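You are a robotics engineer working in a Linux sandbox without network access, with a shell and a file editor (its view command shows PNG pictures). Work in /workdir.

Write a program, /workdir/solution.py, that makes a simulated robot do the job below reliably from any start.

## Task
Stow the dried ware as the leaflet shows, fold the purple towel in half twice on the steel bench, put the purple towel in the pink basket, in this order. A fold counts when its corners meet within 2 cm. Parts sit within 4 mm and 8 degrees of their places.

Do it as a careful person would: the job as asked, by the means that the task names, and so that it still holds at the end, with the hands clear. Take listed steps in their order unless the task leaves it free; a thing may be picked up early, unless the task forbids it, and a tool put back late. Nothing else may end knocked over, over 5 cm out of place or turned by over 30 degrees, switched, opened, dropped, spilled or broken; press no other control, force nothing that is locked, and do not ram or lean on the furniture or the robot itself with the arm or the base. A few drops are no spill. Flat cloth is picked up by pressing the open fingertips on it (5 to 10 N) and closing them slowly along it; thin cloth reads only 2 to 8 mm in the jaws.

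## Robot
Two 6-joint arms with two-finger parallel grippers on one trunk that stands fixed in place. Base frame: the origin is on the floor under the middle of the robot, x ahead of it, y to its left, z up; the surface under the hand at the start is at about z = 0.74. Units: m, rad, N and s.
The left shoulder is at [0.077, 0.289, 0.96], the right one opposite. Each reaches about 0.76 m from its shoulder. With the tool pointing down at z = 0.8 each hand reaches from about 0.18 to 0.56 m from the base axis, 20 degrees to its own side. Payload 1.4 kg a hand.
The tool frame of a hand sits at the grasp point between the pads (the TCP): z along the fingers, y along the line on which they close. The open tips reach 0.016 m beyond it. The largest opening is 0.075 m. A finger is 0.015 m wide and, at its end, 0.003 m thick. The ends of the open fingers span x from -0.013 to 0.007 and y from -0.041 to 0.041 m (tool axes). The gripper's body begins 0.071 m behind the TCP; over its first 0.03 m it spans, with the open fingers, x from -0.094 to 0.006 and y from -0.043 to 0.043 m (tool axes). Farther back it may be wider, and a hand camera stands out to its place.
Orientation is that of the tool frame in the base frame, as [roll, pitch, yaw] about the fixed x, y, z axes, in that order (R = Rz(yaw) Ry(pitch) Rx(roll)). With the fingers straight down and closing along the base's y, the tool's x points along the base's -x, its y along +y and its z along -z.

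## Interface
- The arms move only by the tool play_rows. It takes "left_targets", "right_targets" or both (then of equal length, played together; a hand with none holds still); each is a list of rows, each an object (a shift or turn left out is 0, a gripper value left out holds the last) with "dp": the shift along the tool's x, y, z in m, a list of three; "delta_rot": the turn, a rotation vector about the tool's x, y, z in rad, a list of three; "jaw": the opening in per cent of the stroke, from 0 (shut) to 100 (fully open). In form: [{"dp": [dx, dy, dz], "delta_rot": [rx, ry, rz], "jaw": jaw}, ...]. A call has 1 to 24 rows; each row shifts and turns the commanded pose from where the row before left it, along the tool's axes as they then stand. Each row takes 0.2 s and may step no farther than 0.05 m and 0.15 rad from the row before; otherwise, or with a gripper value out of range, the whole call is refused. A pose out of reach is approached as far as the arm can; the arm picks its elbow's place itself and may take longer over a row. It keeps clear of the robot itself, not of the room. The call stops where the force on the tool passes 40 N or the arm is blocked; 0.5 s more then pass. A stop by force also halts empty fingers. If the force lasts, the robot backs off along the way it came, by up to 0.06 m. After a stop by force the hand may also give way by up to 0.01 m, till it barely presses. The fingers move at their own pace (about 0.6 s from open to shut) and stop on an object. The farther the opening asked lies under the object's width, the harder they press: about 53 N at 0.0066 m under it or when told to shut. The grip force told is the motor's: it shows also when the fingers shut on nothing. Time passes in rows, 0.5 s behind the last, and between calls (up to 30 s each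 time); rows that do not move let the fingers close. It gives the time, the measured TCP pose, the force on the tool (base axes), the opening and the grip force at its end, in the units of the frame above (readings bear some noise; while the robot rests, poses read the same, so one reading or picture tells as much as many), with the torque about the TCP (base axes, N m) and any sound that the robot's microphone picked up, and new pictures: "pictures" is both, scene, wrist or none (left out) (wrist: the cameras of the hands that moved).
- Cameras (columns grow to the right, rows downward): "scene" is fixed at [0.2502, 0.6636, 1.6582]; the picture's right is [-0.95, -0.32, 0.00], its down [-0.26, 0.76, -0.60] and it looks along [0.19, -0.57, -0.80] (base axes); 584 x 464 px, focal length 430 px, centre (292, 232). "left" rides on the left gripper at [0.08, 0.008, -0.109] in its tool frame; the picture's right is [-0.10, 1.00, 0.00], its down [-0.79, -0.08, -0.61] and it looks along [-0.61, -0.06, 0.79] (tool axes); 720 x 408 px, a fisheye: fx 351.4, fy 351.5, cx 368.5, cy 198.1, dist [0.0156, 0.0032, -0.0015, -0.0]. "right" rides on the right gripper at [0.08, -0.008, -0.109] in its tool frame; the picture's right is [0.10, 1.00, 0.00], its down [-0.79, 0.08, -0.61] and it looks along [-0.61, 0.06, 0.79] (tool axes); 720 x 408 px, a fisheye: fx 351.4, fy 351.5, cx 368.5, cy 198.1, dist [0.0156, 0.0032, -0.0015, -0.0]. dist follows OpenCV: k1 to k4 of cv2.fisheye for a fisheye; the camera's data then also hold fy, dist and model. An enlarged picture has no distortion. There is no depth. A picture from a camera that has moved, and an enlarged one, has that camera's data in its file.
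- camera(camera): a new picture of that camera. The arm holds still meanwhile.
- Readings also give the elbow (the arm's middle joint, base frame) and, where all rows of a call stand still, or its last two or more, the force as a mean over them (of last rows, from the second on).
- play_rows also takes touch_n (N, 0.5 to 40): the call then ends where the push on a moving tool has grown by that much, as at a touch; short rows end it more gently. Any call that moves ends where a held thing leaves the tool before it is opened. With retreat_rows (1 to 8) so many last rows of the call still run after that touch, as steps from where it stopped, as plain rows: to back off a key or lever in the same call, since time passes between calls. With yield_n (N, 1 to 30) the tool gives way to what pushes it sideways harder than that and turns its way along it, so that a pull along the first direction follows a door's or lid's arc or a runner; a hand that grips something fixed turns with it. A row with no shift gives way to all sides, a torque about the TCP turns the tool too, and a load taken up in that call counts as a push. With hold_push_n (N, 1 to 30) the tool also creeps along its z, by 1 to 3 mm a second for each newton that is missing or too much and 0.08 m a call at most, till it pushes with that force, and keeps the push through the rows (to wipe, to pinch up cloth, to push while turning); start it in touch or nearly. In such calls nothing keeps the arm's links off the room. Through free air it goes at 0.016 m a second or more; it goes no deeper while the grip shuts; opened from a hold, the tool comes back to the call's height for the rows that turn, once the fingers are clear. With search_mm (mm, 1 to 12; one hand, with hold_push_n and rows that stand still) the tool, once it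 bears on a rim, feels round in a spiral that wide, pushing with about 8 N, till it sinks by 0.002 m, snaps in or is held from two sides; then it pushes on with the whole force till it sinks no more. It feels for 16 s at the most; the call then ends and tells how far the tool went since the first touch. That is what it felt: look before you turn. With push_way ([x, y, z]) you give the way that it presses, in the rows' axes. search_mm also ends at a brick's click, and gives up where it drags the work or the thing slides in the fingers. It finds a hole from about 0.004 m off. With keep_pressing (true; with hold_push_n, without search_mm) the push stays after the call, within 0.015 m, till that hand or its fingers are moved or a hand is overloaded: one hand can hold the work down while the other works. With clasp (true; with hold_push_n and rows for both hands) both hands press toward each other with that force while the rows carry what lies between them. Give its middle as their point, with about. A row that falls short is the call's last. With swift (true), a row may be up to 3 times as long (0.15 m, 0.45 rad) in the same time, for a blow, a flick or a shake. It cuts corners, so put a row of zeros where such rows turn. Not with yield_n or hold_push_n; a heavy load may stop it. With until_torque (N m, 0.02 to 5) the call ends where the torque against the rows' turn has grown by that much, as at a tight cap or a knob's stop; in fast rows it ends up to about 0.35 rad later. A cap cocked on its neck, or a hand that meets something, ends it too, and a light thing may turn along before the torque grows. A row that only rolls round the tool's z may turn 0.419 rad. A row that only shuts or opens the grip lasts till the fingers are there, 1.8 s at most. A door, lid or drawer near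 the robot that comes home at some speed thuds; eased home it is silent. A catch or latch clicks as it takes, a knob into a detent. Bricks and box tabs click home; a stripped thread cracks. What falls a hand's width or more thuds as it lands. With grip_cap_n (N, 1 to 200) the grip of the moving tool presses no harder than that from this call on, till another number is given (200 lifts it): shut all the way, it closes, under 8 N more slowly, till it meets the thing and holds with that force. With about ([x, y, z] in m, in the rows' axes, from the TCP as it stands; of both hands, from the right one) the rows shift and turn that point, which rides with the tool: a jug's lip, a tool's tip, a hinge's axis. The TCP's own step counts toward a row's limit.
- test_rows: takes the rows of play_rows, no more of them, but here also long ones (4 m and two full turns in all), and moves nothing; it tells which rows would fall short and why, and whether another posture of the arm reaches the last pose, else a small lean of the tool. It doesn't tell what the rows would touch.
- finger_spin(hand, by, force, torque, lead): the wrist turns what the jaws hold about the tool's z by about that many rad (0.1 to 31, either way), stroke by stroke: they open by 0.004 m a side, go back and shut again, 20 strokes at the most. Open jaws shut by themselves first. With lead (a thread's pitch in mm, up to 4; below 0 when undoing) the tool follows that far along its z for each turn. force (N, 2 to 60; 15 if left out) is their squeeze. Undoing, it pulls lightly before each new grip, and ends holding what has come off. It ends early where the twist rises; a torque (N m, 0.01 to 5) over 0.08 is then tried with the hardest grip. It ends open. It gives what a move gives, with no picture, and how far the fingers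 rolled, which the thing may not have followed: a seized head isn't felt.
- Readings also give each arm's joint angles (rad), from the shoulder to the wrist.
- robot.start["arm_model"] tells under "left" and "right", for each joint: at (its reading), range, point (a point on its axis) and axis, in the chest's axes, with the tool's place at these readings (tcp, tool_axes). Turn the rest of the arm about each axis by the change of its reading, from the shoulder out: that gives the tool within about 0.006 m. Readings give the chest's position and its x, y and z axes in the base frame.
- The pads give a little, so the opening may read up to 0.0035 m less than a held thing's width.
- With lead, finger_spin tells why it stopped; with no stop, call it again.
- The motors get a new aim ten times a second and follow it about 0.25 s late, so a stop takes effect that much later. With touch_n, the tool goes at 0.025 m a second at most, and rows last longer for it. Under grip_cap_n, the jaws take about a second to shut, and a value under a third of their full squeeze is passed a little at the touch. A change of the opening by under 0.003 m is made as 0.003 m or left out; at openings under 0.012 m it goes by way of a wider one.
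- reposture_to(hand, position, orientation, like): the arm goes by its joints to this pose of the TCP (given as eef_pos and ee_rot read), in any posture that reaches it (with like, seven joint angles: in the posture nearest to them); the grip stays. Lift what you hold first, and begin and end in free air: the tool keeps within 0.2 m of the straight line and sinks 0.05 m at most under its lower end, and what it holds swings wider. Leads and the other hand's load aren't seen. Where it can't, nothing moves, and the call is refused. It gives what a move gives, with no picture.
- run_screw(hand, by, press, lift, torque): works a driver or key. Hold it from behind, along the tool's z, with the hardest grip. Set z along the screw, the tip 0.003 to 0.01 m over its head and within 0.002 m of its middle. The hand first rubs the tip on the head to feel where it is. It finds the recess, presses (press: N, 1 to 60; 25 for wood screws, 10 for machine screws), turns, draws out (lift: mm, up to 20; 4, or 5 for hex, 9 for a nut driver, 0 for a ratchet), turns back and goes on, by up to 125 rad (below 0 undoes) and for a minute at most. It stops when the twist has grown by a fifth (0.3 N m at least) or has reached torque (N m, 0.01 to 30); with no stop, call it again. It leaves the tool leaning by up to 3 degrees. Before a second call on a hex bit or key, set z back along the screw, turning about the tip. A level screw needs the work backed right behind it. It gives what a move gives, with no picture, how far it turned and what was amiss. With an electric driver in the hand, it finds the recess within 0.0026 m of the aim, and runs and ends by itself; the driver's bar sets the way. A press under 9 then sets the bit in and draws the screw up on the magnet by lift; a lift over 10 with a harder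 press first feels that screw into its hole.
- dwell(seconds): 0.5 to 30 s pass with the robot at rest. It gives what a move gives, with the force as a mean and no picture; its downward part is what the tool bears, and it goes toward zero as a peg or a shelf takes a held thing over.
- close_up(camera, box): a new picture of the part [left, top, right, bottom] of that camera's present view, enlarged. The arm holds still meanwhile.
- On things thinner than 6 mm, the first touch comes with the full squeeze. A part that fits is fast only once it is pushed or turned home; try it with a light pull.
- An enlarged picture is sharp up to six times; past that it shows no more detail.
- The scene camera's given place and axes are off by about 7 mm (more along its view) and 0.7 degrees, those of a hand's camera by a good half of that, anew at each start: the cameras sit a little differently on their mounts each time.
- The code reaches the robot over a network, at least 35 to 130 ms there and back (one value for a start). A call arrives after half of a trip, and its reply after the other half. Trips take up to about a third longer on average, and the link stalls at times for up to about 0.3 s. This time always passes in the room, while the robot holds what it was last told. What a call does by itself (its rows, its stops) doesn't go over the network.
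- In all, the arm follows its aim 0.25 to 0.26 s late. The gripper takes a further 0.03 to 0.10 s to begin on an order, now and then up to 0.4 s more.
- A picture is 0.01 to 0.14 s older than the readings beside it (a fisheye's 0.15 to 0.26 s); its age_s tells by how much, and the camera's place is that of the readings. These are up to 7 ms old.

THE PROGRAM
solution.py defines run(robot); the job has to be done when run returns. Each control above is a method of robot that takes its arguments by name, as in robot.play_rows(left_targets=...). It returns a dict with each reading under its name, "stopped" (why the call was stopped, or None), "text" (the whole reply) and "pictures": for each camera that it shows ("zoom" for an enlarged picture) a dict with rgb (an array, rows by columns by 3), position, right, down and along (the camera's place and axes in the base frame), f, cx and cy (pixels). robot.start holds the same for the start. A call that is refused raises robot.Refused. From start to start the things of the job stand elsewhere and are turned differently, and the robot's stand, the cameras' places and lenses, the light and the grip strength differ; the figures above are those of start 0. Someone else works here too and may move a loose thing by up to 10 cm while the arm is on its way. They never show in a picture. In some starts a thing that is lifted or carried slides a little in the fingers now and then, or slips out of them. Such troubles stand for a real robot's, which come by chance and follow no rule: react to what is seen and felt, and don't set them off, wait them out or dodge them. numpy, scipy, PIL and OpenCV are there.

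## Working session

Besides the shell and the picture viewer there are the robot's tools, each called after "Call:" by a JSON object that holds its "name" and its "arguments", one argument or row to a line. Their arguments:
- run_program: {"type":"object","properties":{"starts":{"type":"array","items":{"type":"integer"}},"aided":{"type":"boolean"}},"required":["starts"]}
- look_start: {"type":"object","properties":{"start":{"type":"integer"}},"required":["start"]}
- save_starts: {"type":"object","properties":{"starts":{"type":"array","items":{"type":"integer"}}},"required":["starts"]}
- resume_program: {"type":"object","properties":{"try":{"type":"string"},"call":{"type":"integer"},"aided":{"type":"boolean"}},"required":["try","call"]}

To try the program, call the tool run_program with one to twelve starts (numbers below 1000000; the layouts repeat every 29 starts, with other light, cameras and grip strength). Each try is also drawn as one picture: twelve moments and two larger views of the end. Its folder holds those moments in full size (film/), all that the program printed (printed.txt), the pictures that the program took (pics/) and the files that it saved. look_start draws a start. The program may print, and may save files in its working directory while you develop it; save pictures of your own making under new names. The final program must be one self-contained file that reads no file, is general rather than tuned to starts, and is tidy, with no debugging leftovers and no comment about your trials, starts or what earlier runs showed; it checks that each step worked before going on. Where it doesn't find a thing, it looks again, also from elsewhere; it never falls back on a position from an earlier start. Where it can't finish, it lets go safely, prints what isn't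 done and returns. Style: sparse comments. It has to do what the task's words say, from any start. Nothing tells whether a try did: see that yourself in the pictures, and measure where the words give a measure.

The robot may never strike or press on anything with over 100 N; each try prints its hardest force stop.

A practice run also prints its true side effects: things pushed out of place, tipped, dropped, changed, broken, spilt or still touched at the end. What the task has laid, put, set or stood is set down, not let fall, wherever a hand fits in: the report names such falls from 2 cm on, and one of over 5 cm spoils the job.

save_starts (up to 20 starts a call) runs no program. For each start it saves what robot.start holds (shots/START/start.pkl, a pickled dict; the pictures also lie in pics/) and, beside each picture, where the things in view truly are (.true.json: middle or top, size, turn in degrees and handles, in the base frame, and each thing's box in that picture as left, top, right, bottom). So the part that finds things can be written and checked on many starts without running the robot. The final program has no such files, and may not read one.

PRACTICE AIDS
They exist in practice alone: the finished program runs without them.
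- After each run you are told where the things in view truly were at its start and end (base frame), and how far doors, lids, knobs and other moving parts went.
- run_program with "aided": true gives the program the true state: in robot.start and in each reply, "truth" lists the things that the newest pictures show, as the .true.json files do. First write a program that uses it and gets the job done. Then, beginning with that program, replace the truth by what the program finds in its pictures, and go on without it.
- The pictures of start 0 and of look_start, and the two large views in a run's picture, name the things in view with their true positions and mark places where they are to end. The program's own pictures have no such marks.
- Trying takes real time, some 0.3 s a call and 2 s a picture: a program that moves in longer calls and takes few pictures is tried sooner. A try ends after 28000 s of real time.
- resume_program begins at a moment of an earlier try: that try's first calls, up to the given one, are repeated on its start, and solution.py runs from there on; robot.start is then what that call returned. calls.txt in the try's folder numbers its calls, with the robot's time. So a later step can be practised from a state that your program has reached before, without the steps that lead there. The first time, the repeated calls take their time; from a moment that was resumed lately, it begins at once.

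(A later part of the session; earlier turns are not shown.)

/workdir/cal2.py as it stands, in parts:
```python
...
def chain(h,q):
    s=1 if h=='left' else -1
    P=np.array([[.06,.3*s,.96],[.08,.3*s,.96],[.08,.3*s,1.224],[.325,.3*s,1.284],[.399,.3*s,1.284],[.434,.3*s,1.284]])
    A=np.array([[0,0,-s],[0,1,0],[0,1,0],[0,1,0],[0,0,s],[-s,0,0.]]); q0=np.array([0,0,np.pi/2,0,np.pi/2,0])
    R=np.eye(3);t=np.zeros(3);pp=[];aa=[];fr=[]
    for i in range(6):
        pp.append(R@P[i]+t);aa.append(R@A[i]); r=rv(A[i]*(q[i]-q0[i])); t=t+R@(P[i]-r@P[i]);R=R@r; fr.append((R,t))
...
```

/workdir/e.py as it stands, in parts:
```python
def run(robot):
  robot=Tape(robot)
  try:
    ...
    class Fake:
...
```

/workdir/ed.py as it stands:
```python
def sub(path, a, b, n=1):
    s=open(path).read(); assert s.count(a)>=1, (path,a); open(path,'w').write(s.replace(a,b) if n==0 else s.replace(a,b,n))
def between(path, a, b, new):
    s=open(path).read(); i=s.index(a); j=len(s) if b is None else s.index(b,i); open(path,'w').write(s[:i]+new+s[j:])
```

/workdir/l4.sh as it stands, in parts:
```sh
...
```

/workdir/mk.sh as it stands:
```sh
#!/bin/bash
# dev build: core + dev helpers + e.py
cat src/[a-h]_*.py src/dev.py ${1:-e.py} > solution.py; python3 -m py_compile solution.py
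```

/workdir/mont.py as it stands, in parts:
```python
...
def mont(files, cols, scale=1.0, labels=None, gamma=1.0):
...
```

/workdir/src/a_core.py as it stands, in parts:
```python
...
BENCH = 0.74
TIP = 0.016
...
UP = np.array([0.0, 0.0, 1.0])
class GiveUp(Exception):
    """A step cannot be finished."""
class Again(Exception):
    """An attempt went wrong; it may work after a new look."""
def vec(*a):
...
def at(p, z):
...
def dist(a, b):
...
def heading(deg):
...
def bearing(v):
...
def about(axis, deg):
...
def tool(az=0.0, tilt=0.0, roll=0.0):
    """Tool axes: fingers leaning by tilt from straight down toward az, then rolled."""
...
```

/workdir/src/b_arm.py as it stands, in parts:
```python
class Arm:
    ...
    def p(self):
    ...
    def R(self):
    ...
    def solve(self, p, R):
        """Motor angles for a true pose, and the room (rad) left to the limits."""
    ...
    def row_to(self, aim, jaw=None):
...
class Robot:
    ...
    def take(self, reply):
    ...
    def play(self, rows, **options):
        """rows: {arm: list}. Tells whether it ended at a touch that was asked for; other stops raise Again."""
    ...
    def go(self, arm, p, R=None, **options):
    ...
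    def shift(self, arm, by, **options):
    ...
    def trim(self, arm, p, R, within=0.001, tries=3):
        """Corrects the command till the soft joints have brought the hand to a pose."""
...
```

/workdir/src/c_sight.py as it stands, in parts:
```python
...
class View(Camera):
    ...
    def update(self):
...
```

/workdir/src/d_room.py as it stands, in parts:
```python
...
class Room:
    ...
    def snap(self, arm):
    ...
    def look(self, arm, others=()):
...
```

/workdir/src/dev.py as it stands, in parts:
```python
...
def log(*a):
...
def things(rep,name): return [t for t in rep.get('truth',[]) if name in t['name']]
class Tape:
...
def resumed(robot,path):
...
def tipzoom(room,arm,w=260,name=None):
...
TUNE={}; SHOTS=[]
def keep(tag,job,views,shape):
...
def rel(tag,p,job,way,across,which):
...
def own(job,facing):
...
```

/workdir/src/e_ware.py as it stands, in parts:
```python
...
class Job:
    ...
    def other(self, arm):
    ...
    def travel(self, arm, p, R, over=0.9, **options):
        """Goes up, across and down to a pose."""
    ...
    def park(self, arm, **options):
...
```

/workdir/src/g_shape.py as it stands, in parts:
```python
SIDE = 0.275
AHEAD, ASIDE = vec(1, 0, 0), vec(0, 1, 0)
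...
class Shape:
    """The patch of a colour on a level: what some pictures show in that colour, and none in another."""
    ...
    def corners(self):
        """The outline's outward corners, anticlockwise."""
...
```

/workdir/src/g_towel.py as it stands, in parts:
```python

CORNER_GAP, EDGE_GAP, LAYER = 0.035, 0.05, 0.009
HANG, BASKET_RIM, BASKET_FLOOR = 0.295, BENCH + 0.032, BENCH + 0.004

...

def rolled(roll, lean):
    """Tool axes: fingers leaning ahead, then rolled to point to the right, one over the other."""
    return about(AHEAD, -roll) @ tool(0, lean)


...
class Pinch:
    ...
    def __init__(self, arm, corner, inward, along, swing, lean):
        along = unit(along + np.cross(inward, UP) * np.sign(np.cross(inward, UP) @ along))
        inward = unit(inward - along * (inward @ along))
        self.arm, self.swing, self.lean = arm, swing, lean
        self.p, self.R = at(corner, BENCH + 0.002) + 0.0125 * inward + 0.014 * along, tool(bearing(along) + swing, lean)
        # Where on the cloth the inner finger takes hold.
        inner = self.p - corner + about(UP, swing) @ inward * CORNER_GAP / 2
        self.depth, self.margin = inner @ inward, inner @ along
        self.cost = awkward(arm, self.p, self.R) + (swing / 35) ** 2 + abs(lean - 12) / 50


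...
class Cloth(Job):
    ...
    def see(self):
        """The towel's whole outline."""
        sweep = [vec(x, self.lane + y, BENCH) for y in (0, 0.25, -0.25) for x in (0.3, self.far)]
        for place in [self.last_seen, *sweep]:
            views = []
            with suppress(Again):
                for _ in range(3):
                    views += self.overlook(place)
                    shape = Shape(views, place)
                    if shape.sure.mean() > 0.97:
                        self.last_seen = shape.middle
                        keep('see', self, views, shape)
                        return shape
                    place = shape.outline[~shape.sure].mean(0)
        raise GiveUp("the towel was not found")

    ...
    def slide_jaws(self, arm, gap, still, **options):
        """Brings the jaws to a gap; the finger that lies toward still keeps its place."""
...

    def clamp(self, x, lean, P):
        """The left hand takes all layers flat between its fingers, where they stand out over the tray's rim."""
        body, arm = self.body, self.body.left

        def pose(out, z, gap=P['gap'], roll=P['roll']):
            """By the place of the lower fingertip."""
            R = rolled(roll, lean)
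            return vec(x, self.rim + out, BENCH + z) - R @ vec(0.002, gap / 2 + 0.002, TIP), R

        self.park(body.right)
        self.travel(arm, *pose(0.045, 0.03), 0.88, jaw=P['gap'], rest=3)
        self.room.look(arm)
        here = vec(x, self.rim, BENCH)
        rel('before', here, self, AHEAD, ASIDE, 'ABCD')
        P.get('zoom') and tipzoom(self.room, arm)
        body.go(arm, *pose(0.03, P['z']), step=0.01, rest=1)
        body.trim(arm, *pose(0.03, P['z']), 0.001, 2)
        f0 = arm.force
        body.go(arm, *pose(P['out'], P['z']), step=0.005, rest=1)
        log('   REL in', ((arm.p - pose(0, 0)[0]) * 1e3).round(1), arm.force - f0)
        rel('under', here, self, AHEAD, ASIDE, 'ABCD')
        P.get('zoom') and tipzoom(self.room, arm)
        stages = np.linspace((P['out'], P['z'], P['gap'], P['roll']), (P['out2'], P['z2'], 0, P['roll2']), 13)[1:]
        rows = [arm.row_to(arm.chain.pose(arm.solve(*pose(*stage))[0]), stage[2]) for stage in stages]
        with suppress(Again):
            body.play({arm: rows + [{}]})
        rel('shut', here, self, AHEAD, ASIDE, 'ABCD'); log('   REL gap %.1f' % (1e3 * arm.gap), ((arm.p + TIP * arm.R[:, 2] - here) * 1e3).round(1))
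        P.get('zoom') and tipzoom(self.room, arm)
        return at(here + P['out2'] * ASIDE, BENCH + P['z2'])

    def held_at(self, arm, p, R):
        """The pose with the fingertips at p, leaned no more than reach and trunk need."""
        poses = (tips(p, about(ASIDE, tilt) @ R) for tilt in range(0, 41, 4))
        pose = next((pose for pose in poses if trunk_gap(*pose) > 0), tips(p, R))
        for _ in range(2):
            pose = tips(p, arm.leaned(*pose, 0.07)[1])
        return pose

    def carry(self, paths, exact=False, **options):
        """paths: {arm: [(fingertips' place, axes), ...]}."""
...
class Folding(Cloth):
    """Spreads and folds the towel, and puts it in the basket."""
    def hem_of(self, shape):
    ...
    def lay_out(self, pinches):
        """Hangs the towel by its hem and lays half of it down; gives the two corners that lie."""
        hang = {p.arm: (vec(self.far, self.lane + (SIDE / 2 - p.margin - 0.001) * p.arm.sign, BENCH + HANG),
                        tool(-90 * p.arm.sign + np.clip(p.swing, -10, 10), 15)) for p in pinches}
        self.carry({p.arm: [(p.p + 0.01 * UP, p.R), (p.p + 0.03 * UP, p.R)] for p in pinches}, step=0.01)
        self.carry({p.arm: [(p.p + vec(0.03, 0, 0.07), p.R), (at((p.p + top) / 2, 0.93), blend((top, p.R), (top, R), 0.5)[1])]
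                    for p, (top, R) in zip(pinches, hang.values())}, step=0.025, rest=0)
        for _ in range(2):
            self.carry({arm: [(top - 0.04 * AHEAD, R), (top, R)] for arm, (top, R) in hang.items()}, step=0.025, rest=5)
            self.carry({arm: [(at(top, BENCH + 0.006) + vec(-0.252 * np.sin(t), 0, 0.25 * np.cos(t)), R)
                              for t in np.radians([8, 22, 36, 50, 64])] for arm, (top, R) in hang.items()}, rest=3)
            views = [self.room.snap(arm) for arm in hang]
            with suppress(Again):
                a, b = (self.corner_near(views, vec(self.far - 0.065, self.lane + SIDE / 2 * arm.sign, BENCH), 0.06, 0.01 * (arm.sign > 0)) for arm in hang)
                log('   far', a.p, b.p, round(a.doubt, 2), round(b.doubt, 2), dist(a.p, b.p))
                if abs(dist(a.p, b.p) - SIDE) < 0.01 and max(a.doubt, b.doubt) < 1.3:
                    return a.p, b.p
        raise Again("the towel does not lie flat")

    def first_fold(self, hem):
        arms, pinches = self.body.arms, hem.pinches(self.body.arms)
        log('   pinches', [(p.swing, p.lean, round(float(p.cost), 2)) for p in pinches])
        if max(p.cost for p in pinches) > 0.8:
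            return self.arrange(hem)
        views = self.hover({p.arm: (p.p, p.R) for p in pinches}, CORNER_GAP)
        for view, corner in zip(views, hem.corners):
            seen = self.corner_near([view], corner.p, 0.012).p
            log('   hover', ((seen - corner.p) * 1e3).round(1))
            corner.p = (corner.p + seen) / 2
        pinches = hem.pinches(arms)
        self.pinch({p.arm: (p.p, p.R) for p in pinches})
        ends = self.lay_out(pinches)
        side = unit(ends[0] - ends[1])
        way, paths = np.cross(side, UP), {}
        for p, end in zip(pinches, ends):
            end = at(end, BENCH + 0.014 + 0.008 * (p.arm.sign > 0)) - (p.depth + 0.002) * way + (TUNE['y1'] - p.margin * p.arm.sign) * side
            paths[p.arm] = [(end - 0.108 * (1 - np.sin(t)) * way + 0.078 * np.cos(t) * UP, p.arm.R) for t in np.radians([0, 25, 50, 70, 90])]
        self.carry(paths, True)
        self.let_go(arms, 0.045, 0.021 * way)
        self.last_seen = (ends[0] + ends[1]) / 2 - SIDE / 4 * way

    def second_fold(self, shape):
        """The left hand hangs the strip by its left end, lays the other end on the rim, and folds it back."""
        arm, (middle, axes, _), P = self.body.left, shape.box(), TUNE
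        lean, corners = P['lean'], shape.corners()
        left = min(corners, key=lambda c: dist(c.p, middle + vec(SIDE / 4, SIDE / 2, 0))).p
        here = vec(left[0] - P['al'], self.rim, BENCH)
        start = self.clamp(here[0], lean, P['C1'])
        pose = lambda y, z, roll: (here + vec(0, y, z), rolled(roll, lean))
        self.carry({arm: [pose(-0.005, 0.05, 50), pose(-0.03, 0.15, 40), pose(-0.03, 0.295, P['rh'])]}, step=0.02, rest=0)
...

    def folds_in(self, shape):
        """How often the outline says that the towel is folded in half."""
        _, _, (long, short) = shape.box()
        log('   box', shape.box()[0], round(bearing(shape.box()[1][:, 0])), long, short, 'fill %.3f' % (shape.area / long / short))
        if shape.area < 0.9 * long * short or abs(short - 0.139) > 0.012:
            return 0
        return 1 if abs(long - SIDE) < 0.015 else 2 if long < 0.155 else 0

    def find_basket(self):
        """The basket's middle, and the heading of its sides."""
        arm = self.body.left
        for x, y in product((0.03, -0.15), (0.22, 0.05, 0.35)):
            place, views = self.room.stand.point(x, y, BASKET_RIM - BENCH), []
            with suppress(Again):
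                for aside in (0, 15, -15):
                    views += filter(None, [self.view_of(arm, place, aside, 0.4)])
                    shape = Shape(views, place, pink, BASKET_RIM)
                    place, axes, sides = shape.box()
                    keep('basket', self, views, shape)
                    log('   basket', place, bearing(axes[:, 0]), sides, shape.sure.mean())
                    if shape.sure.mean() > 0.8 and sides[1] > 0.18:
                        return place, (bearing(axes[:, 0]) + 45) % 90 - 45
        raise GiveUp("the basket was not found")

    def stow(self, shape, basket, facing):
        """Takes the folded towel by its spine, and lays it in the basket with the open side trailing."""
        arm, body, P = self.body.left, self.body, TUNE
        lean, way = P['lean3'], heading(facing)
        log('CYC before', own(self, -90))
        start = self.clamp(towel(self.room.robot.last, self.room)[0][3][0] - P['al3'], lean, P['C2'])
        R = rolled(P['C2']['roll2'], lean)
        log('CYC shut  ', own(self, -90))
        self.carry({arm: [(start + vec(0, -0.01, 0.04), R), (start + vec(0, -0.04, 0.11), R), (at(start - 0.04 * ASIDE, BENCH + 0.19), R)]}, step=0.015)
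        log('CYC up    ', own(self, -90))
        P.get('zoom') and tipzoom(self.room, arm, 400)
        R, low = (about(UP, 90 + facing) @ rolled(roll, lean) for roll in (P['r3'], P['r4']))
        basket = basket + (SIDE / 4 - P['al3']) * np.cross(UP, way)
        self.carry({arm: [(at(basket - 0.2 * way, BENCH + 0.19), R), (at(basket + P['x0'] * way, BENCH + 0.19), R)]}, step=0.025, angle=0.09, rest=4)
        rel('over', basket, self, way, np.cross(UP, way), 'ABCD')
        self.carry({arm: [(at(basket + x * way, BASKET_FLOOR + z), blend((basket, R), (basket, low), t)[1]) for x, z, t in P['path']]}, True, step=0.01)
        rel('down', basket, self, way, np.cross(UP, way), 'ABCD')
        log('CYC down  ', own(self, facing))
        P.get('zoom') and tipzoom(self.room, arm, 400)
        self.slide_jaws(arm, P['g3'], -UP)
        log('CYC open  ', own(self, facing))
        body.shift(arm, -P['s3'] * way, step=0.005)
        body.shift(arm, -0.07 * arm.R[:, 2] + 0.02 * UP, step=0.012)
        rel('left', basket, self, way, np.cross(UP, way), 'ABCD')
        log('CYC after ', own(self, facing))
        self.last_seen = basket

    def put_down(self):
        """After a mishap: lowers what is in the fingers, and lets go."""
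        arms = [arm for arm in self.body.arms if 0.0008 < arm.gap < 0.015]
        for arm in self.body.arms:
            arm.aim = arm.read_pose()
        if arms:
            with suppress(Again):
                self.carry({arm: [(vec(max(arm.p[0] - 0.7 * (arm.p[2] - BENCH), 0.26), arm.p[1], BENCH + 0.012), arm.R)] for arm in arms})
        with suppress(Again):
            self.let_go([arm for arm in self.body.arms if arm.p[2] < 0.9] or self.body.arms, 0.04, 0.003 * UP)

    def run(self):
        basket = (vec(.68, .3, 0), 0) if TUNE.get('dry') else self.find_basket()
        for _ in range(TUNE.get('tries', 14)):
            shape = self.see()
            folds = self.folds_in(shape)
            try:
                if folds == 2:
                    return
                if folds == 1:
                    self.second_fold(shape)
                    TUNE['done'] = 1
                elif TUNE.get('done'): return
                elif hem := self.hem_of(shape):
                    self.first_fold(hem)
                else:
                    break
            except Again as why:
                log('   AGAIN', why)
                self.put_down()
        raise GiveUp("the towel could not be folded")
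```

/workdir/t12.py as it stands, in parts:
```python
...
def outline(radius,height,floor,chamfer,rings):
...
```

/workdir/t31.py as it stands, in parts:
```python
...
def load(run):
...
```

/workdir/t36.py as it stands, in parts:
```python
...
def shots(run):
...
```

```bash
cd /workdir; python3 - <<'E'
from ed import *
f='src/g_towel.py'
between(f,"    def clamp(self","    def held_at(",'''    def clamp(self, corner, inset, layers):
        """The left hand takes all layers flat between its fingers, where they stand out over the tray's rim.
        Gives the place of the fingertips on the cloth."""
        body, arm, P = self.body, self.body.left, TUNE
        here, wide = vec(corner[0] - inset, self.rim, BENCH), 0.04 + 0.005 * layers

        def pose(out, z, gap=wide, roll=P['roll']):
            """By the place of the lower fingertip."""
            return here + vec(0, out, z) - rolled(roll) @ vec(0.002, gap / 2 + 0.002, TIP), rolled(roll)

        self.park(body.right)
        self.travel(arm, *pose(0.055, 0.03), 0.88, jaw=wide, rest=3)
        view = self.room.look(arm)
        rel('before', here, self, AHEAD, ASIDE, 'ABCD')
        P.get('zoom') and tipzoom(self.room, arm)
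        body.go(arm, *pose(0.04, P['z']), step=0.01, rest=1)
        body.trim(arm, *pose(0.04, P['z']), 0.001, 2)
        f0 = arm.force
        body.go(arm, *pose(P['out'], P['z']), step=0.005, rest=1)
        body.trim(arm, *pose(P['out'], P['z']), 0.002, 1)
        log('   REL in', ((arm.p - pose(0, 0)[0]) * 1e3).round(1), arm.force - f0)
        rel('under', here, self, AHEAD, ASIDE, 'ABCD')
        P.get('zoom') and tipzoom(self.room, arm)
        stages = np.linspace((P['out'], P['z'] + 0.003, wide, P['roll']), (P['out2'], P['z2'], 0, P['roll2']), 13)
        with suppress(Again):
            body.play({arm: [arm.row_to(arm.chain.pose(arm.solve(*pose(*stage))[0]), stage[2]) for stage in stages] + [{}]})
        rel('shut', here, self, AHEAD, ASIDE, 'ABCD'); log('   REL gap %.1f' % (1e3 * arm.gap), ((arm.p + TIP * arm.R[:, 2] - here) * 1e3).round(1))
        P.get('zoom') and tipzoom(self.room, arm)
        if arm.gap < (layers - 0.5) * LAYER:
            self.slip_off(arm, ASIDE)
            raise Again("not all layers are in the fingers")
        return arm.p + TIP * arm.R[:, 2]

    def slip_off(self, arm, way):
        """Opens, and draws the lower finger out from under the cloth."""
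        self.slide_jaws(arm, 0.028, -UP)
        self.body.shift(arm, 0.02 * way + 0.002 * UP, step=0.005)
        self.body.shift(arm, 0.04 * UP - 0.04 * arm.R[:, 2], step=0.014)

''')
sub(f,'''def rolled(roll, lean):
    """Tool axes: fingers leaning ahead, then rolled to point to the right, one over the other."""
    return about(AHEAD, -roll) @ tool(0, lean)''','''def rolled(roll, facing=-90):
    """Tool axes: the fingers, one over the other, point toward facing and a little to its left."""
    return about(UP, facing + 90) @ about(AHEAD, -roll) @ tool(0, 18)''')
sub(f,"CORNER_GAP, EDGE_GAP, LAYER = 0.035, 0.05, 0.009","CORNER_GAP, LAYER = 0.035, 0.0013")
sub(f,'''                        keep('see', self, views, shape)
                        return shape''','''                        keep('see', self, views, shape)
                        self.views = views
                        return shape''')
sub(f,"if abs(dist(a.p, b.p) - SIDE) < 0.01 and","if abs(dist(a.p, b.p) - SIDE + 0.002) < 0.01 and")
sub(f,"- (p.depth + 0.002) * way","- (p.depth + TUNE['x1']) * way")
sub(f,"0.0125 * inward + 0.014 * along","0.0125 * inward + TUNE['margin'] * along")
between(f,"    def second_fold(","    def folds_in(",'''    def left_end(self, views, inset, z=0.014):
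        """The far corner of the towel's left end, and its edge at some distance from that."""
        shape = Shape(views, vec(self.far - 0.13, self.rim, BENCH), z=BENCH + z)
        keep('end', self, views, shape)
        corner = max(shape.corners(), key=lambda c: c.p @ (0.5, 1, 0), default=None)
        if corner is None or corner.doubt > 2:
            raise Again("the towel's end is not seen")
        edge = shape.outline.take(corner.index + int(inset / Shape.CELL) + np.arange(-6, 7), 0, mode="wrap").mean(0)
        log('   REL end', ((corner.p - (0, self.rim, 0)) * 1e3).round(1)[:2], 'edge %.1f' % ((edge[1] - self.rim) * 1e3), 'doubt %.2f' % corner.doubt)
        rel('true', vec(0, self.rim, 0), self, AHEAD, ASIDE, 'ABCD')
        return corner, edge

    def second_fold(self):
        """The left hand hangs the strip by its left end, lays the other end on the rim, and folds it back."""
        arm, P = self.body.left, TUNE
        corner, edge = self.left_end(self.views, P['al'])
        held = self.clamp(corner.p, P['al'], 2)
        here, depth = vec(held[0], self.rim, BENCH), edge[1] - held[1]
        log('   REL depth %.1f' % (depth * 1e3))
        path = lambda origin, *stages: {arm: [(origin + vec(0, y, z), rolled(roll)) for y, z, roll in stages]}
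        self.carry(path(here, (-0.005, 0.05, 50), (-0.03, 0.15, 40), (-0.03, HANG, 30)), rest=0)
        self.carry(path(here, (0.085, HANG, 30)), step=0.015, rest=6)
        rel('hung', here, self, AHEAD, ASIDE, 'ABCD')
        self.carry(path(here, (0.05, 0.255, 28), (-0.015, 0.225, 26), (-0.075, 0.19, 24), (-0.135, 0.14, 22),
                        (P['rest'] + depth - 0.213, 0.1, 20)), True, step=0.015)
        rel('laid', here, self, AHEAD, ASIDE, 'ABCD')
        self.carry(path(here, (-0.11, 0.115, 25), (-0.06, 0.1, 35)), step=0.014, rest=3)
        target, edge = self.left_end([self.room.snap(arm)], 0.03, 0.011)
        end = at(target.p, BENCH + P['ze']) + vec(held[0] - corner.p[0] + P['dx'], -depth - P['short'], 0)
        self.carry(path(end, (-0.03, 0.05, 50), (0, 0.022, 55), (0, 0, 55)), True, step=0.012)
        rel('tips', arm.p + TIP * arm.R[:, 2], self, AHEAD, ASIDE, 'ABCD')
        P.get('zoom') and tipzoom(self.room, arm, 400)
        self.slip_off(arm, ASIDE)
        self.last_seen = here - SIDE / 4 * ASIDE

''')
sub(f,'''                        return place, (bearing(axes[:, 0]) + 45) % 90 - 45''','''                        # The near wall's outside widens the outline; the far rim is true.
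                        facing = (bearing(axes[:, 0]) + 45) % 90 - 45
                        return place + heading(facing) * (((shape.outline - place) @ heading(facing)).max() - BASKET / 2), facing''')
sub(f,"HANG, BASKET_RIM, BASKET_FLOOR = 0.295,","HANG, BASKET, BASKET_RIM, BASKET_FLOOR = 0.295, 0.2,")
between(f,"    def stow(","    def put_down(",'''    def stow(self, basket, facing):
        """Takes the folded towel by its open end, and lays it in the basket with the spine trailing."""
        arm, P, way = self.body.left, TUNE, heading(facing)
        log('CYC before', own(self, -90))
        held = self.clamp(self.left_end(self.views, P['al3'])[0].p, P['al3'], 4)
        self.carry({arm: [(held + vec(0, y, z), rolled(52)) for y, z in ((-0.01, 0.04), (-0.04, 0.11), (-0.04, 0.17))]}, step=0.015, rest=0)
        log('CYC up    ', own(self, -90))
        origin = at(basket + (SIDE / 4 - P['al3']) * np.cross(UP, way), BASKET_FLOOR)
        path = lambda *stages: {arm: [(origin + x * way + z * UP, rolled(roll, facing)) for x, z, roll in stages]}
        self.carry(path((-0.2, 0.185, 50), (0.05, 0.185, 50)), step=0.025, angle=0.09, rest=4)
        self.carry(path((0.05, 0.135, 50), (0.03, 0.1, 50), (-0.005, 0.055, 46), (-0.033, 0.022, 42), (-0.04, 0.011, 42)), True, step=0.01)
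        rel('down', basket, self, way, np.cross(UP, way), 'ABCD')
        P.get('zoom') and tipzoom(self.room, arm, 400)
        self.slip_off(arm, -0.8 * way)
        rel('left', basket, self, way, np.cross(UP, way), 'ABCD')
        log('CYC after ', own(self, facing))
        self.last_seen = basket

''')
between(f,"    def run(self):",None,'''    def run(self):
        basket, facing = self.find_basket()
        log('   basket', basket, facing, [(t['centre'], t['yaw']) for c in self.room.robot.calls[-3:] for t in things(c[2], 'pink')][-1:])
        for _ in range(TUNE.get('tries', 14)):
            shape = self.see()
            folds = self.folds_in(shape)
            try:
                if folds == 2:
                    self.stow(basket, facing)
                    return
                if folds == 1:
                    self.second_fold()
                elif hem := self.hem_of(shape):
                    self.first_fold(hem)
                else:
                    break
            except Again as why:
                log('   AGAIN', why)
                self.put_down()
        raise GiveUp("the towel could not be folded")
''')
sub(f,"shape.area < 0.9 * long * short","shape.area < 0.86 * long * short")
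sub(f,"2 if long < 0.155 else 0","2 if long < 0.16 else 0")
E
cat > tune.py <<'E'
F=dict(zoom=0,tries=6,over=.022,x1=.005,y1=.0005,margin=.014,roll=64,roll2=52,z=.0065,z2=.012,out=.008,out2=.005,al=.062,rest=.016,ze=.028,short=.006,dx=0,al3=.045)
E
cat > e6.py <<'E'
def run(robot):
  robot=Tape(robot); TUNE.update(F); TUNE.update(X)
  try:
    room=resumed(robot,'/workdir/runs/%s/room.ck'%CK); b=room.body; job=Folding(room); log(X,'rim',job.rim)
    job.run()
  except (Again,GiveUp) as e: log('END',e,b.reply['text'][b.reply['text'].find('hand out')-6:][:200])
  finally: pickle.dump(SHOTS,open('shots.pkl','wb'))
E
cat > m6.sh <<'E'
#!/bin/bash
# m6.sh 058_start1 'dict(zoom=1)'
cat tune.py > /tmp/e.py; echo "CK='$1'; X=dict($2)" >> /tmp/e.py; cat ${3:-e6.py} >> /tmp/e.py; ./mk.sh /tmp/e.py
E
chmod +x m6.sh; ./m6.sh 058_start4 zoom=1
```

```text
(no output)
```

Call:
{"name": "resume_program", "arguments": {
  "try": "058_start4",
  "call": 418,
  "aided": true
}}

```text
start 4: the program ran to its end; ended at 830 s after 89 calls; force stops 0; side effects: none; picture: runs/065_start4/film.png
truly, at the start (base frame, m): ware stand middle [0.595, -0.181, 0.881], turned -90.0 degrees; large nesting basin middle [0.422, -0.632, 0.773], turned -90.0 degrees; small nesting basin middle [0.265, -0.495, 0.77], turned -90.0 degrees; blue-rimmed rice bowl middle [0.35, 0.21, 0.771], turned -90.0 degrees; blue-rimmed rice bowl middle [0.239, 0.311, 0.771], turned -90.0 degrees; blue-rimmed rice bowl middle [0.239, 0.109, 0.771], turned -90.0 degrees; blue-rimmed rice bowl middle [0.461, 0.311, 0.771], turned -90.0 degrees; blue-rimmed rice bowl middle [0.461, 0.109, 0.771], turned -90.0 degrees; blue-rimmed rice bowl middle [0.24, -0.668, 0.771], turned -90.0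 degrees; short ladle middle [0.579, -0.57, 0.753], turned -90.0 degrees; short ladle middle [0.635, -0.61, 0.753], turned 90.0 degrees; short ladle middle [0.691, -0.57, 0.753], turned -90.0 degrees; purple towel middle [0.312, -0.188, 0.755], its own corners [[0.365, -0.228, 0.741], [0.337, -0.132, 0.741], [0.228, -0.096, 0.742], [0.27, -0.344, 0.745]], 45% lying open; steel bench top [0.57, -0.38, 0.74], turned -90.0 degrees; ware basket top [0.642, 0.174, 0.744], turned -92.0 degrees; blue draining tray middle [0.35, -0.57, 0.745], turned -90.0 degrees
truly, at the end (base frame, m): ware stand middle [0.595, -0.181, 0.881], turned -90.0 degrees; large nesting basin middle [0.594, -0.056, 0.777], turned 0.0 degrees; small nesting basin middle [0.594, -0.057, 0.778], turned 22.0 degrees; blue-rimmed rice bowl middle [0.594, -0.057, 0.792], turned 156.0 degrees; blue-rimmed rice bowl middle [0.594, -0.057, 0.82], turned 88.0 degrees; blue-rimmed rice bowl middle [0.594, -0.057, 0.811], turned 43.0 degrees; blue-rimmed rice bowl middle [0.594, -0.057, 0.801], turned -159.0 degrees; blue-rimmed rice bowl middle [0.594, -0.057, 0.782], turned -24.0 degrees; blue-rimmed rice bowl middle [0.594, -0.058, 0.832], turned 70.0 degrees; short ladle middle [0.635, -0.193, 0.895], turned 0.0 degrees; short ladle middle [0.636, -0.273, 0.895], turned 4.0 degrees; short ladle middle [0.634, -0.353, 0.895], turned 1.0 degrees; purple towel middle [0.376, 0.012, 0.756], its own corners [[0.453, 0.082, 0.745], [0.424, 0.069, 0.756], [0.485, -0.025, 0.741], [0.353, -0.021, 0.741]], 30% lying open; steel bench top [0.57, -0.38, 0.74], turned -90.0 degrees; ware basket top [0.642, 0.174, 0.744], turned -92.0 degrees; blue draining tray middle [0.351, 0.202, 0.745], turned -90.0 degrees
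```

```bash
cd /workdir; ./l4.sh 4 320 0 1
```

```text
runs/065_start4
{'zoom': 1} rim 0.05970073161347231
basket [0.6357 0.1814 0.74  ] 178.0026397703298 [0.2166 0.2059] 0.8567774936061381
basket [0.644  0.1811 0.74  ] -1.9973602296701927 [([0.642, 0.174, 0.757], -92.0)]
677.9 see 362 -221 1 | 334 -125 1 | 225 -89 2 | 267 -337 5 open 0.45 top 54 gap 0.0 0.0
GAPS 
box [ 0.2918 -0.2126  0.74  ] 94 0.24308450520038605 0.19700151681900024 fill 0.655
hems [1.41, 11.54]
pinches [(30, 12, 2.02), (-20, 12, 0.54)]
slide [ 0.2884 -0.2047  0.743 ] [ 0.3413 -0.0827  0.743 ] -9.970682852540051 0.0 right -60 0
692.2   pressed 363 -221 1 | 335 -124 1 | 224 -88 2 | 267 -337 4 open 0.45 top 52 gap 0.0 74.5
703.5 see 413 -115 1 | 403 -19 1 | 288 36 2 | 305 -216 5 open 0.46 top 54 gap 0.0 0.0
GAPS 
box [ 0.3494 -0.0942  0.74  ] 87 0.24550311267375946 0.210916668176651 fill 0.631
hems [0.93, 6.44, 8.95]
pinches [(0, 12, 0.0), (0, 12, 0.0)]
hover [-2.6 -1.6  0. ]
hover [-1.6  0.   0. ]
720.9 pinched 411 -116 1 | 402 -19 1 | 301 25 2 | 317 -206 10 open 0.42 top 53 gap 2.7 2.7
far [0.4118 0.0598 0.753 ] [ 0.4045 -0.2144  0.743 ] 0.96 0.73 0.27427931996238714
737.4   carried 412 -206 3 | 410 58 13 | 375 59 16 | 363 -209 17 open 0.49 top 31 gap 2.7 2.7
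741.6   opened 414 -208 3 | 410 59 15 | 416 52 33 | 406 -214 26 open 0.50 top 33 gap 45.1 45.4
747.3 see 414 -208 3 | 410 59 15 | 426 55 16 | 414 -217 8 open 0.51 top 29 gap 0.0 0.0
GAPS AD(0 -9 5) BC(16 -4 1)
box [ 0.3512 -0.0788  0.74  ] 88 0.27438464760780334 0.1431208997964859 fill 0.954
end [426.8  -7.3] edge 2.0 doubt 0.48
true A(414 -267 3) B(410 -0 15) C(426 -4 16) D(414 -276 8)
before A(50 -267 3) B(46 -0 15) C(62 -4 16) D(50 -276 8)
in [-0.3  7.7  6.3] [2.6 0.4 0.6]
under A(50 -266 3) B(45 -0 17) C(62 -4 19) D(50 -275 8)
shut A(50 -266 3) B(45 2 16) C(61 -4 20) D(50 -275 8)
gap 0.0 [-2.   6.7  9.8]
AGAIN not all layers are in the fingers
774.1   opened 414 -207 3 | 408 62 15 | 426 55 20 | 414 -216 8 open 0.51 top 31 gap 39.7 0.0
780.2 see 414 -207 3 | 408 62 15 | 426 55 20 | 414 -216 8 open 0.51 top 31 gap 0.0 0.0
GAPS AD(0 -9 5) BC(18 -7 5)
box [ 0.3501 -0.0781  0.74  ] 88 0.27338486909866333 0.14454740285873413 fill 0.937
end [427.7  -9.3] edge 1.8 doubt 0.79
true A(414 -266 3) B(408 3 15) C(426 -4 20) D(414 -275 8)
before A(49 -266 3) B(43 3 15) C(61 -4 20) D(49 -275 8)
in [-1.5  6.9  6.6] [ 0.1 -0.5  0.5]
under A(49 -266 3) B(43 3 15) C(61 -4 20) D(49 -275 8)
shut A(49 -266 3) B(43 4 13) C(60 -4 21) D(49 -275 8)
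gap 2.4 [ 1.6  1.4 17.3]
depth 0.3
hung A(56 126 21) B(43 104 293) C(61 160 110) D(-9 -61 4)
810.6   carried 449 89 5 | 410 -130 99 | 480 -19 1 | 350 -14 1 open 0.41 top 103 gap 1.9 0.0
laid A(82 29 5) B(45 -188 95) C(113 -79 1) D(-17 -74 1)
end [440.   23.1] edge 27.2 doubt 0.50
true A(449 29 5) B(410 -43 88) C(480 -79 1) D(349 -74 1)
818.4   carried 449 90 5 | 422 77 17 | 481 -17 1 | 349 -13 1 open 0.30 top 39 gap 1.9 0.0
tips A(68 13 5) B(41 -0 17) C(100 -94 1) D(-32 -90 1)
829.0 see 449 90 5 | 420 77 16 | 481 -17 1 | 349 -13 1 open 0.30 top 44 gap 0.0 0.0
GAPS AB(-29 -13 11)
box [0.3854 0.0245 0.74  ] 173 0.1940002590417862 0.1396740972995758 fill 0.771
hems [16.36, 16.51]
END the towel could not be folded , 1.0]]
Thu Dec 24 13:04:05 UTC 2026
```

View /workdir/v/a.png

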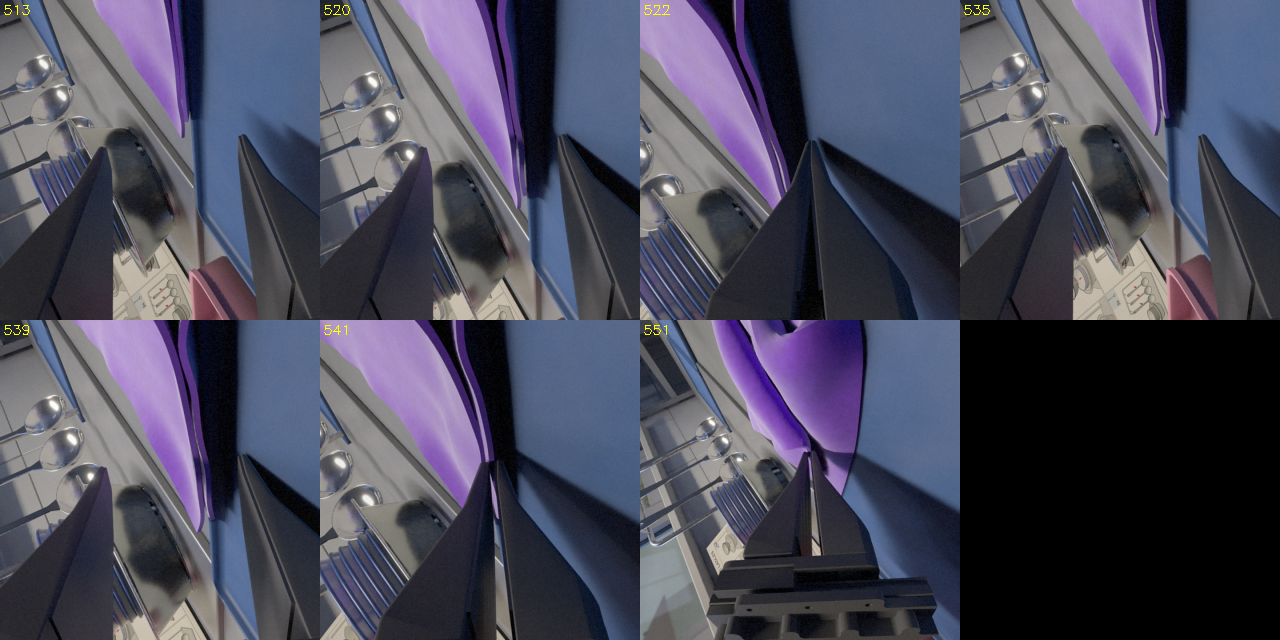

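```bash
cd /workdir; for d in runs/049_* runs/047_*; do echo "${d:5} $(grep -m1 ' far ' $d/log.txt | cut -c1-90) $(grep -m1 'pinches' <(tac $d/log.txt) | cut -c1-60)"; done; python3 - <<'E'
import cv2,glob
from mont import mont
fs=[f for f in sorted(glob.glob('runs/065_start4/pics/*png')) if 'zoom' not in f]
print([f[-13:-4] for f in fs])
E
sed -n '418,510p' runs/065_start4/calls.txt | awk '{printf "%s:%s:%s ",$1,$2,substr($4,1,4)}'
```

```text
049_start0    far [0.4048 0.0426 0.743 ] [ 0.4062 -0.2308  0.743 ] 0.4 0.27 0.27340930173754313    pinches [(0, 12, 0.0), (-10, 12, 0.08)]
049_start1    far [0.4516 0.0417 0.743 ] [ 0.4524 -0.2298  0.743 ] 0.49 0.4 0.27141334639620845    pinches [(0, 12, 0.0), (-10, 12, 0.12)]
049_start14    far [0.3998 0.0208 0.743 ] [ 0.3924 -0.2532  0.743 ] 0.37 0.38 0.27413574014411896    pinches [(0, 12, 0.0), (-10, 12, 0.13)]
049_start15    far [0.4161 0.0395 0.743 ] [ 0.4161 -0.2328  0.743 ] 0.45 0.4 0.27228505900495426    pinches [(0, 12, 0.0), (0, 12, 0.0)]
049_start2    far [0.4278 0.0405 0.743 ] [ 0.4279 -0.236   0.743 ] 0.35 0.59 0.276494765777666    pinches [(30, 12, 0.73), (-10, 12, 0.08)]
049_start3    far [0.4693 0.0378 0.743 ] [ 0.4682 -0.2324  0.743 ] 0.6 0.59 0.270225448589499    pinches [(0, 12, 0.0), (-10, 12, 0.08)]
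049_start4    far [0.415 0.027 0.743] [ 0.4111 -0.2446  0.743 ] 0.5 0.56 0.27167946240708196    pinches [(0, 12, 0.0), (-10, 12, 0.08)]
049_start6    far [0.4563 0.038  0.743 ] [ 0.4552 -0.2368  0.743 ] 0.7 0.45 0.2748500029635679    pinches [(0, 12, 0.0), (0, 12, 0.03)]
049_start9    far [0.4568 0.0363 0.743 ] [ 0.4551 -0.2322  0.743 ] 0.67 0.5 0.2685510980235115    pinches [(0, 12, 0.0), (-20, 12, 0.39)]
047_start0    far [0.4069 0.0435 0.743 ] [ 0.407  -0.2304  0.743 ] 0.43 0.3 0.27386114778606485    pinches [(0, 12, 0.0), (-10, 12, 0.08)]
047_start1    far [0.4558 0.0399 0.743 ] [ 0.4545 -0.2312  0.743 ] 0.55 0.45 0.27115930168210545    pinches [(0, 12, 0.0), (-10, 12, 0.11)]
047_start14    far [0.3996 0.022  0.743 ] [ 0.3926 -0.2512  0.743 ] 0.39 0.39 0.2733605486773179    pinches [(0, 12, 0.0), (-10, 12, 0.18)]
047_start15    far [0.4162 0.0388 0.743 ] [ 0.4133 -0.2333  0.743 ] 0.53 0.26 0.2721590449473964    pinches [(0, 12, 0.0), (0, 12, 0.0)]
047_start2    far [0.4225 0.0435 0.743 ] [ 0.4224 -0.2272  0.743 ] 0.41 0.54 0.2707010515663998    pinches [(30, 12, 0.73), (-10, 12, 0.08)]
047_start4    far [0.4123 0.0321 0.743 ] [ 0.4144 -0.2416  0.743 ] 0.4 0.32 0.27371219539884784    pinches [(0, 12, 0.0), (-10, 12, 0.12)]
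047_start6    far [0.4576 0.0392 0.743 ] [ 0.4556 -0.2329  0.743 ] 0.44 0.17 0.2721669544366794    pinches [(0, 12, 0.0), (0, 12, 0.03)]
047_start9    far [0.4541 0.0356 0.743 ] [ 0.4544 -0.2336  0.743 ] 0.64 0.48 0.2691650768175668    pinches [(0, 12, 0.0), (-20, 12, 0.38)]
['/467_left', '/470_left', '471_right', '/483_left', '484_right', '/486_left', '487_right', '/499_left', '500_right', '/508_left', '509_right', '/512_left', '/530_left', '531_right', '/534_left', '/549_left', '/557_left', '558_right']
418:670.7:dwel 419:673.7:play 420:673.8:came 421:675.2:play 422:677.9:play 423:678.0:came 424:678.7:came 425:682.6:play 426:687.1:play 427:688.5:play 428:689.5:play 429:690.8:play 430:692.2:play 431:695.8:play 432:697.4:play 433:698.7:play 434:703.5:play 435:703.6:came 436:704.3:came 437:709.1:play 438:709.2:came 439:709.6:came 440:712.0:play 441:713.0:play 442:714.0:play 443:715.2:play 444:716.7:play 445:720.9:play 446:722.6:play 447:725.0:play 448:728.1:play 449:733.2:play 450:733.3:came 451:733.4:came 452:737.4:play 453:738.4:play 454:739.4:play 455:741.6:play 456:743.5:play 457:744.7:play 458:747.3:play 459:747.5:came 460:748.0:came 461:751.0:play 462:754.8:play 463:754.9:came 464:755.8:clos 465:757.2:play 466:758.2:play 467:759.2:play 468:761.5:play 469:762.5:play 470:762.6:clos 471:766.0:play 472:766.2:clos 473:768.4:play 474:770.0:play 475:771.9:play 476:774.1:play 477:775.9:play 478:776.8:play 479:780.2:play 480:780.3:came 481:780.8:came 482:783.6:play 483:787.5:play 484:787.6:came 485:788.4:clos 486:789.9:play 487:790.9:play 488:793.1:play 489:793.2:clos 490:796.7:play 491:796.8:clos 492:800.7:play 493:804.1:play 494:807.4:play 495:810.6:play 496:811.6:play 497:815.1:play 498:815.2:came 499:818.4:play 500:818.6:clos 501:820.7:play 502:822.3:play 503:824.1:play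 504:825.3:play 505:829.0:play 506:829.1:came 507:829.5:came 
```

```bash
cd /workdir; for d in runs/049_* runs/047_start{0,1,2,4}; do echo "${d:5} $(grep -m1 ' far ' $d/log.txt | tr -d '[]' | awk '{printf "%.0f %.0f",$2*1000,$5*1000}') $(grep -m1 'carried' $d/log.txt | cut -c17-75) $(sed -n '/ far /,$p' $d/log.txt | grep -m1 GAPS)"; done; python3 - <<'E'
import cv2,glob
from mont import mont
ims=[cv2.imread('runs/065_start4/pics/%s.png'%f) for f in ('499_left','500_right','508_left','509_right')]
cv2.imwrite('v/a.png',mont([(255*(i/255.)**.7).astype('uint8')[::-1,::-1] for i in ims],2,.9))
E
```

```text
049_start0 405 406  410 -225 2 | 398 45 1 | 368 42 11 | 362 -232 11 open 0.50     GAPS AD(2 -2 9) BC(-1 1 11)
049_start1 452 452  465 -226 2 | 447 45 1 | 416 48 8 | 405 -227 9 open 0.51 to    GAPS AD(1 -1 9) BC(-2 3 14)
049_start14 400 392  388 -254 2 | 395 24 1 | 363 24 12 | 350 -251 13 open 0.52     GAPS AD(0 -1 9) BC(-2 1 11)
049_start15 416 416  406 -231 3 | 407 45 1 | 379 42 9 | 371 -226 11 open 0.50 t    GAPS AD(1 -1 9) BC(2 -1 10)
049_start2 428 428  433 -232 2 | 433 45 1 | 386 47 15 | 383 -228 6 open 0.48 t    GAPS AD(8 1 9) BC(10 -2 10)
049_start3 469 468  461 -235 2 | 480 36 1 | 433 41 7 | 424 -234 11 open 0.51 t    GAPS AD(0 -4 9) BC(1 -1 11)
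049_start4 415 411  404 -243 2 | 406 34 1 | 379 34 8 | 367 -243 10 open 0.50 t    GAPS AD(1 -4 9) BC(2 -1 12)
049_start6 456 455  447 -232 2 | 462 39 1 | 419 42 7 | 415 -230 10 open 0.51 t    GAPS AD(-2 -3 9) BC(8 -3 10)
049_start9 457 455  451 -237 2 | 459 36 1 | 421 42 6 | 409 -233 11 open 0.49 t    GAPS AD(-1 -2 8) BC(2 0 13)
047_start0 407 407  399 -232 2 | 400 45 1 | 370 46 10 | 363 -230 12 open 0.51     GAPS AD(4 0 9) BC(-1 1 12)
047_start1 456 454  453 -224 3 | 449 45 1 | 419 47 6 | 410 -229 8 open 0.50 to    GAPS AD(4 -2 8) BC(-1 3 12)
047_start2 422 422  425 -229 2 | 419 46 1 | 378 52 11 | 376 -223 7 open 0.48 t    GAPS AD(10 6 9) BC(0 5 14)
047_start4 412 414  407 -242 2 | 421 29 1 | 376 31 7 | 379 -232 20 open 0.50 t    GAPS AD(0 -1 3) BC(4 -5 11)
```

View /workdir/v/a.png

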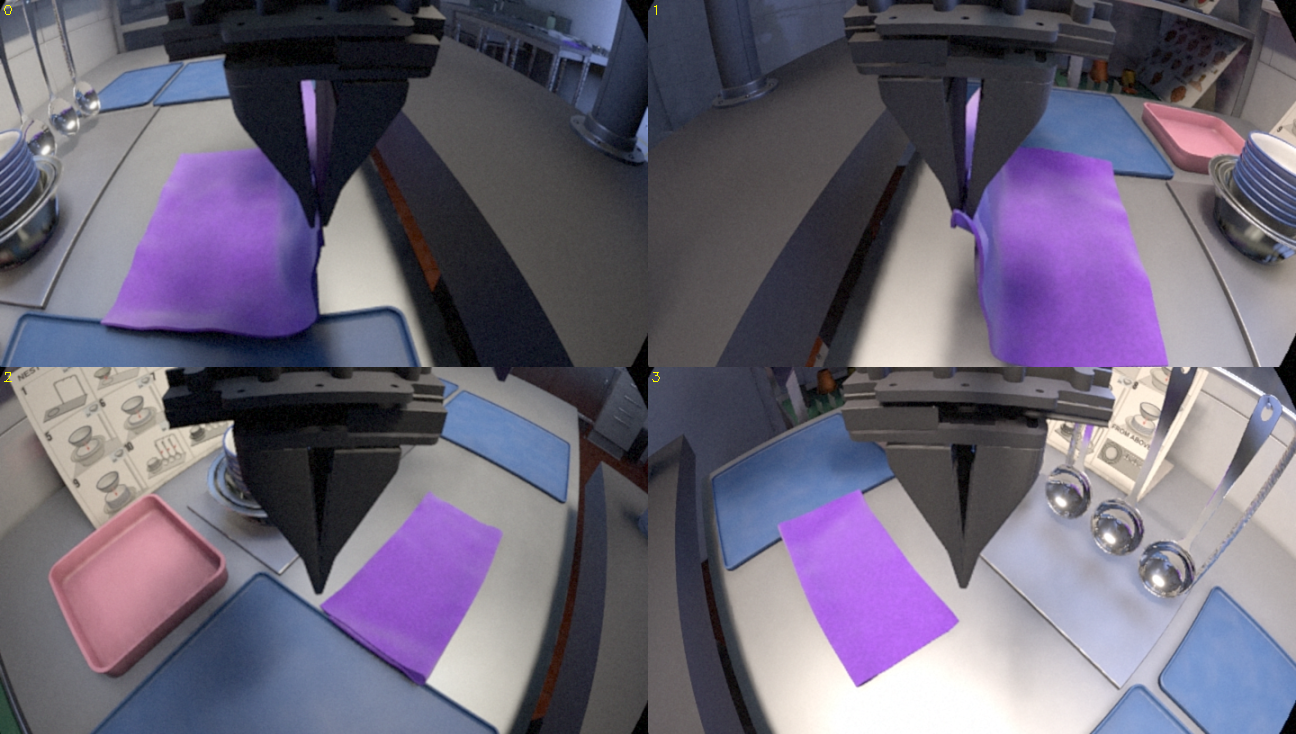

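```bash
cd /workdir; for d in runs/049_start{1,15,3}; do sed -n '/ far /,$p' $d/log.txt | head -5 | cut -c1-110; done; grep -n "def tlog" -A3 src/dev.py | head -5; diff <(sed -n '/def first_fold/,/def second_fold/p' runs/049_start1/solution.py) <(sed -n '/def first_fold/,/def left_end/p' src/g_towel.py)
```

```text
   far [0.4516 0.0417 0.743 ] [ 0.4524 -0.2298  0.743 ] 0.49 0.4 0.27141334639620845
  61.7   carried 465 -226 2 | 447 45 1 | 416 48 8 | 405 -227 9 open 0.51 top 24 gap 2.6 2.6
  66.2   opened 470 -225 2 | 450 45 1 | 448 48 14 | 458 -222 32 open 0.51 top 32 gap 45.5 45.5
  71.8 see 470 -225 2 | 450 45 1 | 448 48 15 | 471 -226 11 open 0.51 top 16 gap 0.0 0.0
   GAPS AD(1 -1 9) BC(-2 3 14)
   far [0.4161 0.0395 0.743 ] [ 0.4161 -0.2328  0.743 ] 0.45 0.4 0.27228505900495426
  81.4   carried 406 -231 3 | 407 45 1 | 379 42 9 | 371 -226 11 open 0.50 top 29 gap 2.6 2.7
  85.5   opened 411 -229 2 | 409 44 1 | 411 43 11 | 412 -230 11 open 0.50 top 14 gap 45.2 44.5
  91.1 see 411 -228 2 | 409 45 1 | 411 44 11 | 412 -229 11 open 0.50 top 14 gap 0.0 0.0
   GAPS AD(1 -1 9) BC(2 -1 10)
   far [0.4693 0.0378 0.743 ] [ 0.4682 -0.2324  0.743 ] 0.6 0.59 0.270225448589499
  60.6   carried 461 -235 2 | 480 36 1 | 433 41 7 | 424 -234 11 open 0.51 top 23 gap 2.9 2.6
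  64.9   opened 463 -234 2 | 483 37 1 | 477 36 21 | 463 -238 11 open 0.51 top 21 gap 44.8 45.4
  70.4 see 463 -235 2 | 483 36 1 | 484 35 12 | 463 -239 11 open 0.51 top 15 gap 0.0 0.0
   GAPS AD(0 -4 9) BC(1 -1 11)
88:def tlog(tag,rep,room):
89-    c,t=towel(rep,room)
90-    log('%6.1f'%room.body.reply['time_s'],tag,t and ' | '.join('%.0f %.0f %.0f'%tuple((p-(0,0,.74))*1e3) for p in c)+' open %.2f top %.0f'%(t['lies_open'],(t['top_z']-.74)*1e3),'gap',*['%.1f'%(a.gap*1e3) for a in room.body.arms]); return c
91-def resumed(robot,path):
17c17
<             end = at(end, BENCH + 0.014) - (p.depth + 0.002) * way + (TUNE['y1'] - p.margin * p.arm.sign) * side
---
>             end = at(end, BENCH + 0.014 + 0.008 * (p.arm.sign > 0)) - (p.depth + TUNE['x1']) * way + (TUNE['y1'] - p.margin * p.arm.sign) * side
23c23
<     def second_fold(self, shape):
---
>     def left_end(self, views, inset, z=0.014):
```

```bash
cd /workdir; python3 - <<'E'
import pickle,numpy as np
from off import *
for r in ('049_start1','049_start3','049_start15','049_start0'):
    S=pickle.load(open(f'runs/{r}/shots.pkl','rb'))
    print(r,[(s[0]['truth'][:2,0]*1e3).round().tolist() for s in S if s[0]['tag']=='corner' and len(s)==2][:1])
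    st,calls=pickle.load(open(f'runs/{r}/tape.pkl','rb'))
    out=[]
    for i,(n,k,rep) in enumerate(calls):
        T=things(rep,'towel')
        if T and n=='play_rows':
            c=np.array(T[0]['own_corners']); out.append('%d:A%.0f B%.0f C%.0f,%.0f D%.0f,%.0f'%(rep['time_s'],c[0,0]*1e3,c[1,0]*1e3,c[2,0]*1e3,c[2,2]*1e3-740,c[3,0]*1e3,c[3,2]*1e3-740))
    j=next(i for i,o in enumerate(out) if int(o.split(',')[-1])>200)
    print('   ','\n    '.join(out[j:j+8]))
E
```

```text
049_start1 [[453.0, 453.0]]
    52:A540 B507 C521,282 D511,286
    57:A466 B466 C294,108 D282,111
    61:A478 B460 C429,8 D418,9
    62:A478 B462 C432,10 D418,9
    63:A483 B462 C432,10 D424,10
    66:A483 B463 C461,14 D471,32
    68:A483 B463 C461,15 D484,11
    69:A483 B463 C461,15 D484,11
049_start3 [[469.0, 470.0]]
    51:A538 B505 C521,278 D512,286
    56:A468 B469 C292,108 D286,114
    60:A460 B479 C432,7 D423,11
    61:A460 B482 C435,9 D423,11
    62:A463 B483 C435,9 D426,12
    64:A462 B482 C476,21 D462,11
    66:A462 B482 C483,12 D462,11
    67:A462 B482 C483,12 D462,11
049_start15 [[414.0, 417.0]]
    72:A484 B451 C468,283 D461,288
    77:A415 B418 C241,109 D234,115
    81:A407 B408 C380,9 D372,11
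    82:A407 B409 C381,9 D372,11
    83:A413 B409 C381,9 D377,13
    85:A412 B410 C412,11 D413,11
    87:A412 B410 C412,11 D413,11
    88:A412 B410 C412,11 D413,11
049_start0 [[408.0, 404.0]]
    74:A497 B451 C469,286 D465,288
    80:A415 B411 C240,112 D235,115
    83:A417 B405 C375,11 D369,11
    84:A417 B407 C377,13 D369,11
    85:A418 B407 C377,13 D373,11
    88:A419 B407 C406,12 D421,10
    89:A419 B407 C406,12 D421,10
    91:A419 B407 C406,12 D421,10
```

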